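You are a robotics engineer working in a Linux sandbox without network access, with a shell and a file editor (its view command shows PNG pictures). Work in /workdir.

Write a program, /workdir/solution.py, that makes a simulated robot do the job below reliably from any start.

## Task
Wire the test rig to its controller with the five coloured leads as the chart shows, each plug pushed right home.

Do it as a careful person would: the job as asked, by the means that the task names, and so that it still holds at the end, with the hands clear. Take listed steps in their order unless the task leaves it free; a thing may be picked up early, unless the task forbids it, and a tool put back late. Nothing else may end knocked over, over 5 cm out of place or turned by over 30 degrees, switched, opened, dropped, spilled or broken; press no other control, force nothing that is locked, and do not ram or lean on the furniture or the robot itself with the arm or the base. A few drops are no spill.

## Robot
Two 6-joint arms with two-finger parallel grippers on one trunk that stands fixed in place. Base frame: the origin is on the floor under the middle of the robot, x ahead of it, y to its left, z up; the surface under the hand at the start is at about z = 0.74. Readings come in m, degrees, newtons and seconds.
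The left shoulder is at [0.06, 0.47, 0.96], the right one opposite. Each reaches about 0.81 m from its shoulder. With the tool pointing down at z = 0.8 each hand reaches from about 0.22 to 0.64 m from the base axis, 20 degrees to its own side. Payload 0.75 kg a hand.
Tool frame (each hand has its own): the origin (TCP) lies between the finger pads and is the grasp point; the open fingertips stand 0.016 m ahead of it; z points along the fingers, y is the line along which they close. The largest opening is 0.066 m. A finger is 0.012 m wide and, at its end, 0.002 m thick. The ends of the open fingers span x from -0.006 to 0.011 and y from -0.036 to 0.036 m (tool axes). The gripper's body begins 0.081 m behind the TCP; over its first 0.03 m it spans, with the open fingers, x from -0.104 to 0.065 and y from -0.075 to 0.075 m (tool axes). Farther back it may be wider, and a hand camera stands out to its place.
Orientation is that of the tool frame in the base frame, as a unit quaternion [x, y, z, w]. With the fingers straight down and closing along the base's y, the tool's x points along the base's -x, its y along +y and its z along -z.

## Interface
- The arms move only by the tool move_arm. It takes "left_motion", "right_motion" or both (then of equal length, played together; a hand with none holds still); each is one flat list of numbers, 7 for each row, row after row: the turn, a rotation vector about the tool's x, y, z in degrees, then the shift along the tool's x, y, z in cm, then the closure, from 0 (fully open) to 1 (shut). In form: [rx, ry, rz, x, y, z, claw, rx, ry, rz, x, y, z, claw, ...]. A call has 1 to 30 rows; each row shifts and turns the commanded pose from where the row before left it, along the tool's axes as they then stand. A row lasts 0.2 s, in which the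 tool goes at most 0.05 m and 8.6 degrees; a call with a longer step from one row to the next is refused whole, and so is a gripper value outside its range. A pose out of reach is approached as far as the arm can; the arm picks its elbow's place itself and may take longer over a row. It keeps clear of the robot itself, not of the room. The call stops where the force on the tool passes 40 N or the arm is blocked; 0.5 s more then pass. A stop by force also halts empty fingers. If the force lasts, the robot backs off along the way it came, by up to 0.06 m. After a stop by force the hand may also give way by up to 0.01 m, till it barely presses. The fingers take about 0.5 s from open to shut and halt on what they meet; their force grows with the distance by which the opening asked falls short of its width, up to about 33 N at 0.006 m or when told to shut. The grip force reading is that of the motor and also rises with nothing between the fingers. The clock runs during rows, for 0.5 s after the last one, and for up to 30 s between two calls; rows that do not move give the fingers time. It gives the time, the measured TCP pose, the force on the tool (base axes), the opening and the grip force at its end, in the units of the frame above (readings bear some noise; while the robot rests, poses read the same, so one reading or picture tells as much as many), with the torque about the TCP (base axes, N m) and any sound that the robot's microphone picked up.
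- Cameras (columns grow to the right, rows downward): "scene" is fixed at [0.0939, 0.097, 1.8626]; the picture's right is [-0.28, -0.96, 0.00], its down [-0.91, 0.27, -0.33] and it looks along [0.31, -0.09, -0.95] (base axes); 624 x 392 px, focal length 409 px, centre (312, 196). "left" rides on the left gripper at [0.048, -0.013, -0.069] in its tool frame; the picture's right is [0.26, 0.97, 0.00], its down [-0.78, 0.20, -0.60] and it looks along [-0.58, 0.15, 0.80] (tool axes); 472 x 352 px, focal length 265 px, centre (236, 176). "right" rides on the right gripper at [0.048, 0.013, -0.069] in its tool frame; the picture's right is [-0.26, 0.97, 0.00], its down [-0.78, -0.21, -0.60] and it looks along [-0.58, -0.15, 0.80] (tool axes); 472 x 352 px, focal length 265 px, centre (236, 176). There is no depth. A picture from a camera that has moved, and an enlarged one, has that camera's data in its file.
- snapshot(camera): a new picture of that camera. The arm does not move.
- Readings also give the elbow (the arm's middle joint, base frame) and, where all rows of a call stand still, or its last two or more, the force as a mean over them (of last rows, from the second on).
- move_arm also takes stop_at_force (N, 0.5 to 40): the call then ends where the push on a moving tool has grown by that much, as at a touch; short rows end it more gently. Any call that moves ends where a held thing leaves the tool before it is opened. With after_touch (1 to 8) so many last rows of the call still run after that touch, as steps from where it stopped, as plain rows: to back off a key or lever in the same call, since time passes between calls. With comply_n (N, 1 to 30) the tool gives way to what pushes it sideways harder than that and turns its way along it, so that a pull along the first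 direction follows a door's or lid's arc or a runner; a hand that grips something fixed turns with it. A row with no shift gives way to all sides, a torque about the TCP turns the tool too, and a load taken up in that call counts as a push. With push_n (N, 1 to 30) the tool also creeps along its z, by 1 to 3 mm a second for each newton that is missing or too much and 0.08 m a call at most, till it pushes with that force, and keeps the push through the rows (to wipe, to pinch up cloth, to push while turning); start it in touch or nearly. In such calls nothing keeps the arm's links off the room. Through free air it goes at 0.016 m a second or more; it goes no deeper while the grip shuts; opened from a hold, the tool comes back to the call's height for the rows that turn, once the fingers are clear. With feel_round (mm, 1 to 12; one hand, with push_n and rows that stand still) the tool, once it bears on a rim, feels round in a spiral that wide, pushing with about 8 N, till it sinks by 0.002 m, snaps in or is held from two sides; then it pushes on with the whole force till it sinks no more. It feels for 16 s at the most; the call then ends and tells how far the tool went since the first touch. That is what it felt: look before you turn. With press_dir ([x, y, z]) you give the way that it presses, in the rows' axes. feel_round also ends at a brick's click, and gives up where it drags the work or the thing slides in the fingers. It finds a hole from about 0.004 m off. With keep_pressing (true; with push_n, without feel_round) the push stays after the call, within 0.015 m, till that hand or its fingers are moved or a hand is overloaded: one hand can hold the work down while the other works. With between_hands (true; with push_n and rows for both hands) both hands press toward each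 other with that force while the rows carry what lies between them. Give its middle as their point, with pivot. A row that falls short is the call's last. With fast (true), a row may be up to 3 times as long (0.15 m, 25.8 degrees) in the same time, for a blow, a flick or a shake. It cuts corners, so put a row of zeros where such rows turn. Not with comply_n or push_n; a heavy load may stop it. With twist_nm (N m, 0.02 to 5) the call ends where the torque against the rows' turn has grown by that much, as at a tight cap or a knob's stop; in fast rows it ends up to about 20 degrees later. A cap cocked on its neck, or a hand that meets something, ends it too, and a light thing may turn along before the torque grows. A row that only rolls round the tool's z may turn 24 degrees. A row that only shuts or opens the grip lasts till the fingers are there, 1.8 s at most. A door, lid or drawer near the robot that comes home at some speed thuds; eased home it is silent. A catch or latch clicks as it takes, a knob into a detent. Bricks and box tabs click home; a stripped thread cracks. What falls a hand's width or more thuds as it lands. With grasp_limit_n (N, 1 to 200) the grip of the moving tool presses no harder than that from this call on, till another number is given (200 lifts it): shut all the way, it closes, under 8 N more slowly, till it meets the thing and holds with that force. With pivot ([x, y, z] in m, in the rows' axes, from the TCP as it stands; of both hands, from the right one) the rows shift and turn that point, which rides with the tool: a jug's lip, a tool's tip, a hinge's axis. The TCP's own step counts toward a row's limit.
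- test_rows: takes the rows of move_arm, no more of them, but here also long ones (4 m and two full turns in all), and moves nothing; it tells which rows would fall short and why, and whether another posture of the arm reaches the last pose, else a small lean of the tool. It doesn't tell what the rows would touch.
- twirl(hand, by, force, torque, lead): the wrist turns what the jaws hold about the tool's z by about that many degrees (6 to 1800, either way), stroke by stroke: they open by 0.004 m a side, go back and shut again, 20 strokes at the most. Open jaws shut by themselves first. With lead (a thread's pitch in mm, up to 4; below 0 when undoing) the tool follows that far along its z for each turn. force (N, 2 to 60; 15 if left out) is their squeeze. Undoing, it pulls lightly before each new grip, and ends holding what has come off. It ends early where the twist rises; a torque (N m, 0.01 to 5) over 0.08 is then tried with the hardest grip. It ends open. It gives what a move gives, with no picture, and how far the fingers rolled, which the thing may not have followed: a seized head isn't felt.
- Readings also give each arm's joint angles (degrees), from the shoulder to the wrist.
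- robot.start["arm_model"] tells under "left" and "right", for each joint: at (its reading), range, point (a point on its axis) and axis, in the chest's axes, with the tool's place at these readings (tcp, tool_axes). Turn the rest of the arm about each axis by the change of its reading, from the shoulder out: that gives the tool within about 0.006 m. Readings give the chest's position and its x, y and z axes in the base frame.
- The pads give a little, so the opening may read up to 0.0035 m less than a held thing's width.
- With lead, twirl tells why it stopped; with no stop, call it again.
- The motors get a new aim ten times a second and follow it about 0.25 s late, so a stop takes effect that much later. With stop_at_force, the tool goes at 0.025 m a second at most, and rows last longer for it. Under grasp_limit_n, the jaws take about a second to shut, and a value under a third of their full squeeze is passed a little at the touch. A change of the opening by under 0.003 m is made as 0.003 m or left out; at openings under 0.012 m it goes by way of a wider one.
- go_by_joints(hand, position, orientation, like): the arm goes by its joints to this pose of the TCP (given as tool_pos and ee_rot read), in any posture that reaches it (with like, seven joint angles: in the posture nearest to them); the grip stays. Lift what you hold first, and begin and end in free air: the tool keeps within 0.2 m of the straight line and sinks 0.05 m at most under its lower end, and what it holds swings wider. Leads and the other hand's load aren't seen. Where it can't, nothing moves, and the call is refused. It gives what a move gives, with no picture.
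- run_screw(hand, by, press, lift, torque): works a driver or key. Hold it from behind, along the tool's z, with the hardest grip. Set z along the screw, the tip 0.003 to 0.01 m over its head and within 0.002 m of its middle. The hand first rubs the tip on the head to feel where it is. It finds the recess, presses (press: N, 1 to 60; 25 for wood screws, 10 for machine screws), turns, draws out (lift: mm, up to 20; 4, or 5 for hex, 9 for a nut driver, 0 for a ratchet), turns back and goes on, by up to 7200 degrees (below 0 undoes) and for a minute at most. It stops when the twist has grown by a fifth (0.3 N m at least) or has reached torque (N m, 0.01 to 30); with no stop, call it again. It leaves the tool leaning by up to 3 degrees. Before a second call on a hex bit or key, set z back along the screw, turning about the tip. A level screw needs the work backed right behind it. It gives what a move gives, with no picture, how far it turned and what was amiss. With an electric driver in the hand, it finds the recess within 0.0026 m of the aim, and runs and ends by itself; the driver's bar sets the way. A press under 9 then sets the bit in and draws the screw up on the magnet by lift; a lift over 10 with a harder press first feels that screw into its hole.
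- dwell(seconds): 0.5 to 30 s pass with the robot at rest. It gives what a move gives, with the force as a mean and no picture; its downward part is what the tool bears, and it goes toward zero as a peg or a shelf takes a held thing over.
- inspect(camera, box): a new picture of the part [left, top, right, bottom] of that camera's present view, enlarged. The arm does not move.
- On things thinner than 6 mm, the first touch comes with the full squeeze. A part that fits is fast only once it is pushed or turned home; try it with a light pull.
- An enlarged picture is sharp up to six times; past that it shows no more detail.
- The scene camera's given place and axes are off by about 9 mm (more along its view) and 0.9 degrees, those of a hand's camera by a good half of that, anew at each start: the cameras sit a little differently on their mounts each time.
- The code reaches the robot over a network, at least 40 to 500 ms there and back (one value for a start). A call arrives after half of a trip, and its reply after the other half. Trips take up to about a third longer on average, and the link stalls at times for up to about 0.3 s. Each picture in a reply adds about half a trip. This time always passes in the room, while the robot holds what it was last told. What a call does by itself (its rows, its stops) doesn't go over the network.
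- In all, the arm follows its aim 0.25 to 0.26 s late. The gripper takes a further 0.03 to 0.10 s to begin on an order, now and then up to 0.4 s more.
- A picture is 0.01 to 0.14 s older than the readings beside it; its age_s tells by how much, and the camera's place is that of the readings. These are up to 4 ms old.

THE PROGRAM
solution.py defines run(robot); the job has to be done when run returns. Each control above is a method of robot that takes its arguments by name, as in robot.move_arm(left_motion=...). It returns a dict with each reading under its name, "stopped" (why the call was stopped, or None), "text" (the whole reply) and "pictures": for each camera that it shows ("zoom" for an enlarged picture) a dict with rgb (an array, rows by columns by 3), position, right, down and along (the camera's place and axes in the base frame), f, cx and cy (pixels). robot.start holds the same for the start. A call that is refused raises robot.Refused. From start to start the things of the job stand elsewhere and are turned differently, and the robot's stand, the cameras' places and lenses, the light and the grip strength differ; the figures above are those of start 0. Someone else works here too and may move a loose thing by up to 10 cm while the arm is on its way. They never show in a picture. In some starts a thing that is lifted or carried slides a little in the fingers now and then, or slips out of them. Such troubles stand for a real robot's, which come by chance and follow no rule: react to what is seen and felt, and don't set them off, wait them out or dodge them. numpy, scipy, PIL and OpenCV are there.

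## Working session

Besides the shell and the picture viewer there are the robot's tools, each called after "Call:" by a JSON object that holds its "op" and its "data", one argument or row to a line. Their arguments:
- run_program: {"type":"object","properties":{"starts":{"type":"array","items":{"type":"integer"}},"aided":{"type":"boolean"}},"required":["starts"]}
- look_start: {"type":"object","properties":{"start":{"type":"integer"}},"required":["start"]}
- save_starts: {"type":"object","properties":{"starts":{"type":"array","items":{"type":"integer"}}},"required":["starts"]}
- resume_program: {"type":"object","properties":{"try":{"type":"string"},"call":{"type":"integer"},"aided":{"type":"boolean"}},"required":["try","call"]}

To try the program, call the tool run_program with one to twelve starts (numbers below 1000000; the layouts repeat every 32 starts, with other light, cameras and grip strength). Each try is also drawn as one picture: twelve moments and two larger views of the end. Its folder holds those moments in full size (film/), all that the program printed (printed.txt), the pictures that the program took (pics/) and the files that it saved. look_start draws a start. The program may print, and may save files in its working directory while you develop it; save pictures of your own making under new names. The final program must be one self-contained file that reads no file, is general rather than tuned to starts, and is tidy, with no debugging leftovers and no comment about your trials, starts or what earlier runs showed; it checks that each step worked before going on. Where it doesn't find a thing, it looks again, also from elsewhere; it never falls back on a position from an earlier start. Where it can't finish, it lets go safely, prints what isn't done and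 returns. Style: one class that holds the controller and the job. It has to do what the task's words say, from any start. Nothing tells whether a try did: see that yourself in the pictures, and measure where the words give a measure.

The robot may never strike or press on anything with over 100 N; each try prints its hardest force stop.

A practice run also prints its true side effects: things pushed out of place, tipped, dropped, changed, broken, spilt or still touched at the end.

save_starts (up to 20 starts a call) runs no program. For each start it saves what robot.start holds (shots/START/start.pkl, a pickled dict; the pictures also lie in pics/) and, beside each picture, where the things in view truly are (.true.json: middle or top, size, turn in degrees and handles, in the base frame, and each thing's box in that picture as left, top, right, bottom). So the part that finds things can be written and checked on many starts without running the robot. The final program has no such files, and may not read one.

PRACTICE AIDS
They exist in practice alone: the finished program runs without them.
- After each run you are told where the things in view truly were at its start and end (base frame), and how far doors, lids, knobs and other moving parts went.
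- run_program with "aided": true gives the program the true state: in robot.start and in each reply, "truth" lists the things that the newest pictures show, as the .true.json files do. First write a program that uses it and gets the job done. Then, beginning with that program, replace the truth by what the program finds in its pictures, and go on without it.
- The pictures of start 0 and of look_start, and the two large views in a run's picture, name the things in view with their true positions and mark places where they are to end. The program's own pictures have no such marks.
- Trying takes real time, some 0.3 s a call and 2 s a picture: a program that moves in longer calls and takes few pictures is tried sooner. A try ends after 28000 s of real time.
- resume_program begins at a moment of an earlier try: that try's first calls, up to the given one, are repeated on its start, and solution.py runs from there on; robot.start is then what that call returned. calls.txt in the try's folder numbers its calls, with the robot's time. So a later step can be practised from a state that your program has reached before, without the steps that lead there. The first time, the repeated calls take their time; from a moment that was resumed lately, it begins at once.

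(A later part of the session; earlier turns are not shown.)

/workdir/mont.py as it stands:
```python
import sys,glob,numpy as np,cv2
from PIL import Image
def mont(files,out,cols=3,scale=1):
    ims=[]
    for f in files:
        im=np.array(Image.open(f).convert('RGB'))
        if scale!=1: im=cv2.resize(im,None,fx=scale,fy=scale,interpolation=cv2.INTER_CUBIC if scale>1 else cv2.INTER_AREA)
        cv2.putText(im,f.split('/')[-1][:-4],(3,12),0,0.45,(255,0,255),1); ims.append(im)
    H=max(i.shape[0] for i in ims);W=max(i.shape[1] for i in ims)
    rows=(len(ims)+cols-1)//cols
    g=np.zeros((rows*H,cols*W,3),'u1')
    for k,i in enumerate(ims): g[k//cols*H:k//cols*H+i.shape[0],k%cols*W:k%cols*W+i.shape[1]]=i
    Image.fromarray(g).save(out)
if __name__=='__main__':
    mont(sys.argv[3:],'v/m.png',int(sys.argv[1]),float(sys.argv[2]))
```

View /workdir/v/m.png

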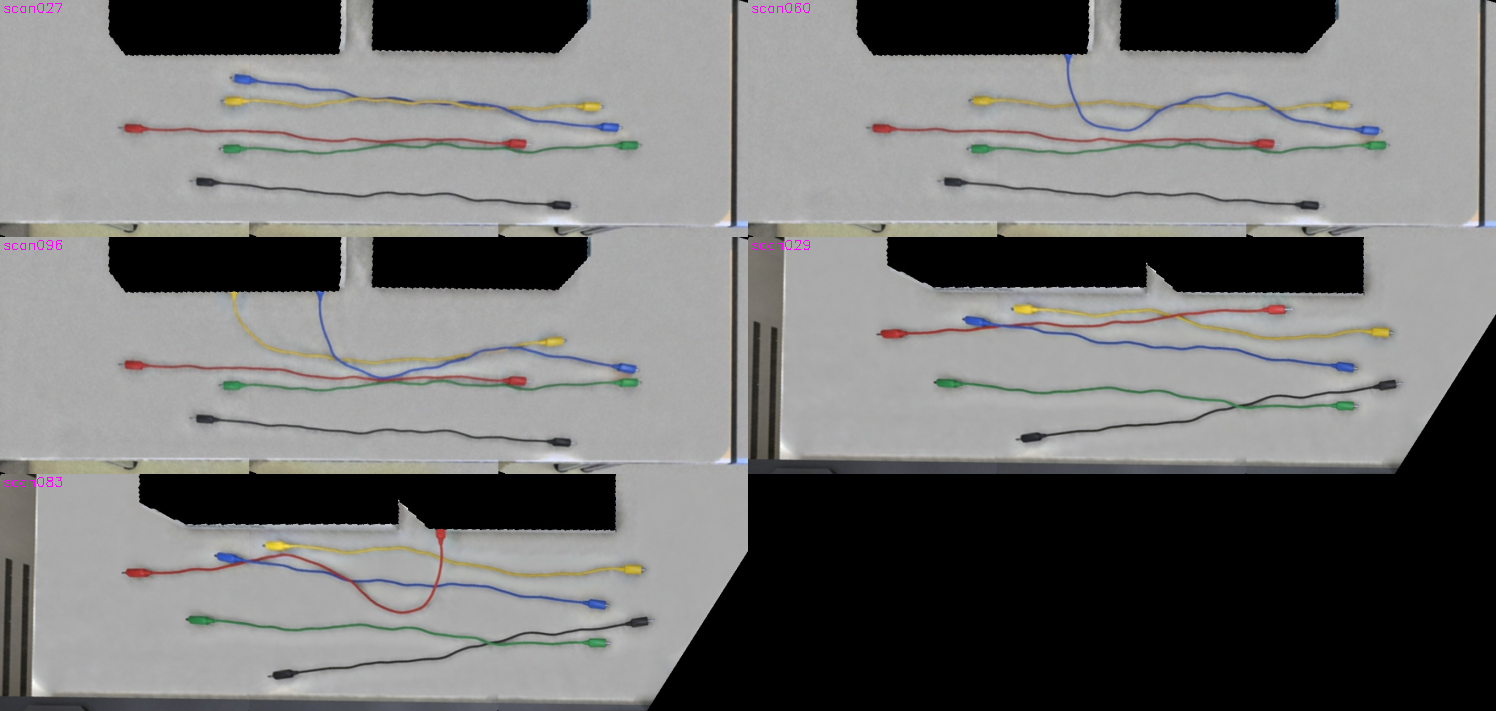

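```bash
cd /workdir; python3 mont.py 2 0.5 $(ls runs/014_start0/scan*.jpg | sed -n '7p;10p') $(ls runs/014_start14/scan*.jpg | sed -n '1p;10p')  $(ls runs/014_start1/scan*.jpg | sed -n '1p;8p') $(ls runs/014_start37/scan*.jpg | sed -n '1p;5p'); cat lay.py | head -30
```

```text
from ef import *
out={}
for s in range(32):
    st=pickle.load(open(f'shots/{s}/start.pkl','rb')); p=dict(st['pictures']['scene'])
    T=json.load(open(f'shots/{s}/pics/000_scene.true.json'))['things']
    pl=[t for t in T if 'plug' in t['name'] and 'box' in t]
    X=np.array([t['centre'] for t in pl]); U=np.array([[(t['box'][0]+t['box'][2])/2,(t['box'][1]+t['box'][3])/2] for t in pl])
    R0=axes(p)
    o=least_squares(lambda x:np.r_[(pr(p,Rot.from_rotvec(x[:3]).as_matrix()@R0,p['position']+x[3:],X)-U).ravel()/.5,x[:3]/.01,x[3:]/.007],np.zeros(6),loss='soft_l1')
    R=Rot.from_rotvec(o.x[:3]).as_matrix()@R0;t=p['position']+o.x[3:]
    xs=np.arange(.4,.9,.002);ys=np.arange(-.6,.2,.002);G=np.stack(list(np.meshgrid(xs,ys,indexing='ij'))+[np.full((len(xs),len(ys)),.865)],-1)
    uv=pr(p,R,t,G).astype('f4')-.5;im=cv2.remap(p['rgb'],uv[...,0],uv[...,1],1)
    f=cv2.GaussianBlur(im.astype('f4'),(0,0),1);m=((f[...,2]-f[...,0])/(f.sum(2)+10)>.05)&(f[...,1]>.75*f[...,2])&(f.mean(2)<130)
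    m=cv2.morphologyEx(cv2.morphologyEx(m.astype('u1'),cv2.MORPH_CLOSE,np.ones((7,7))),cv2.MORPH_OPEN,np.ones((7,7)))
    n,l,stt,_=cv2.connectedComponentsWithStats(m);k=1+np.argmax(stt[1:,4]);P=G[l==k]
    rear=[(y,P[np.abs(P[:,1]-y)<.001,0].max()) for y in np.unique(P[:,1])[20:-20]];rear=np.array(rear);a=np.polyfit(rear[:,0],rear[:,1],1)
    x=np.median(rear[:,1])-.16;Q=P[P[:,0]>x+.1]
    yl=Q[:,1].min()+.34 if t[1]>Q[:,1].mean() else Q[:,1].max()
    out[s]=(x,yl)
    near=[(t['name'][:3],round(x-t['centre'][0],3),round(t['centre'][1]-yl,2)) for t in T if 'plug' in t['name'] and (x-t['centre'][0]<.085 or x-t['centre'][0]>.295)]
    print(s,f'{x:.3f} {yl:.3f} yaw {-np.degrees(a[0]):.1f}',' '.join(f'{n}({float(d)},{float(y)})' for n,d,y in near))
pickle.dump(out,open('lay.pkl','wb'))
```

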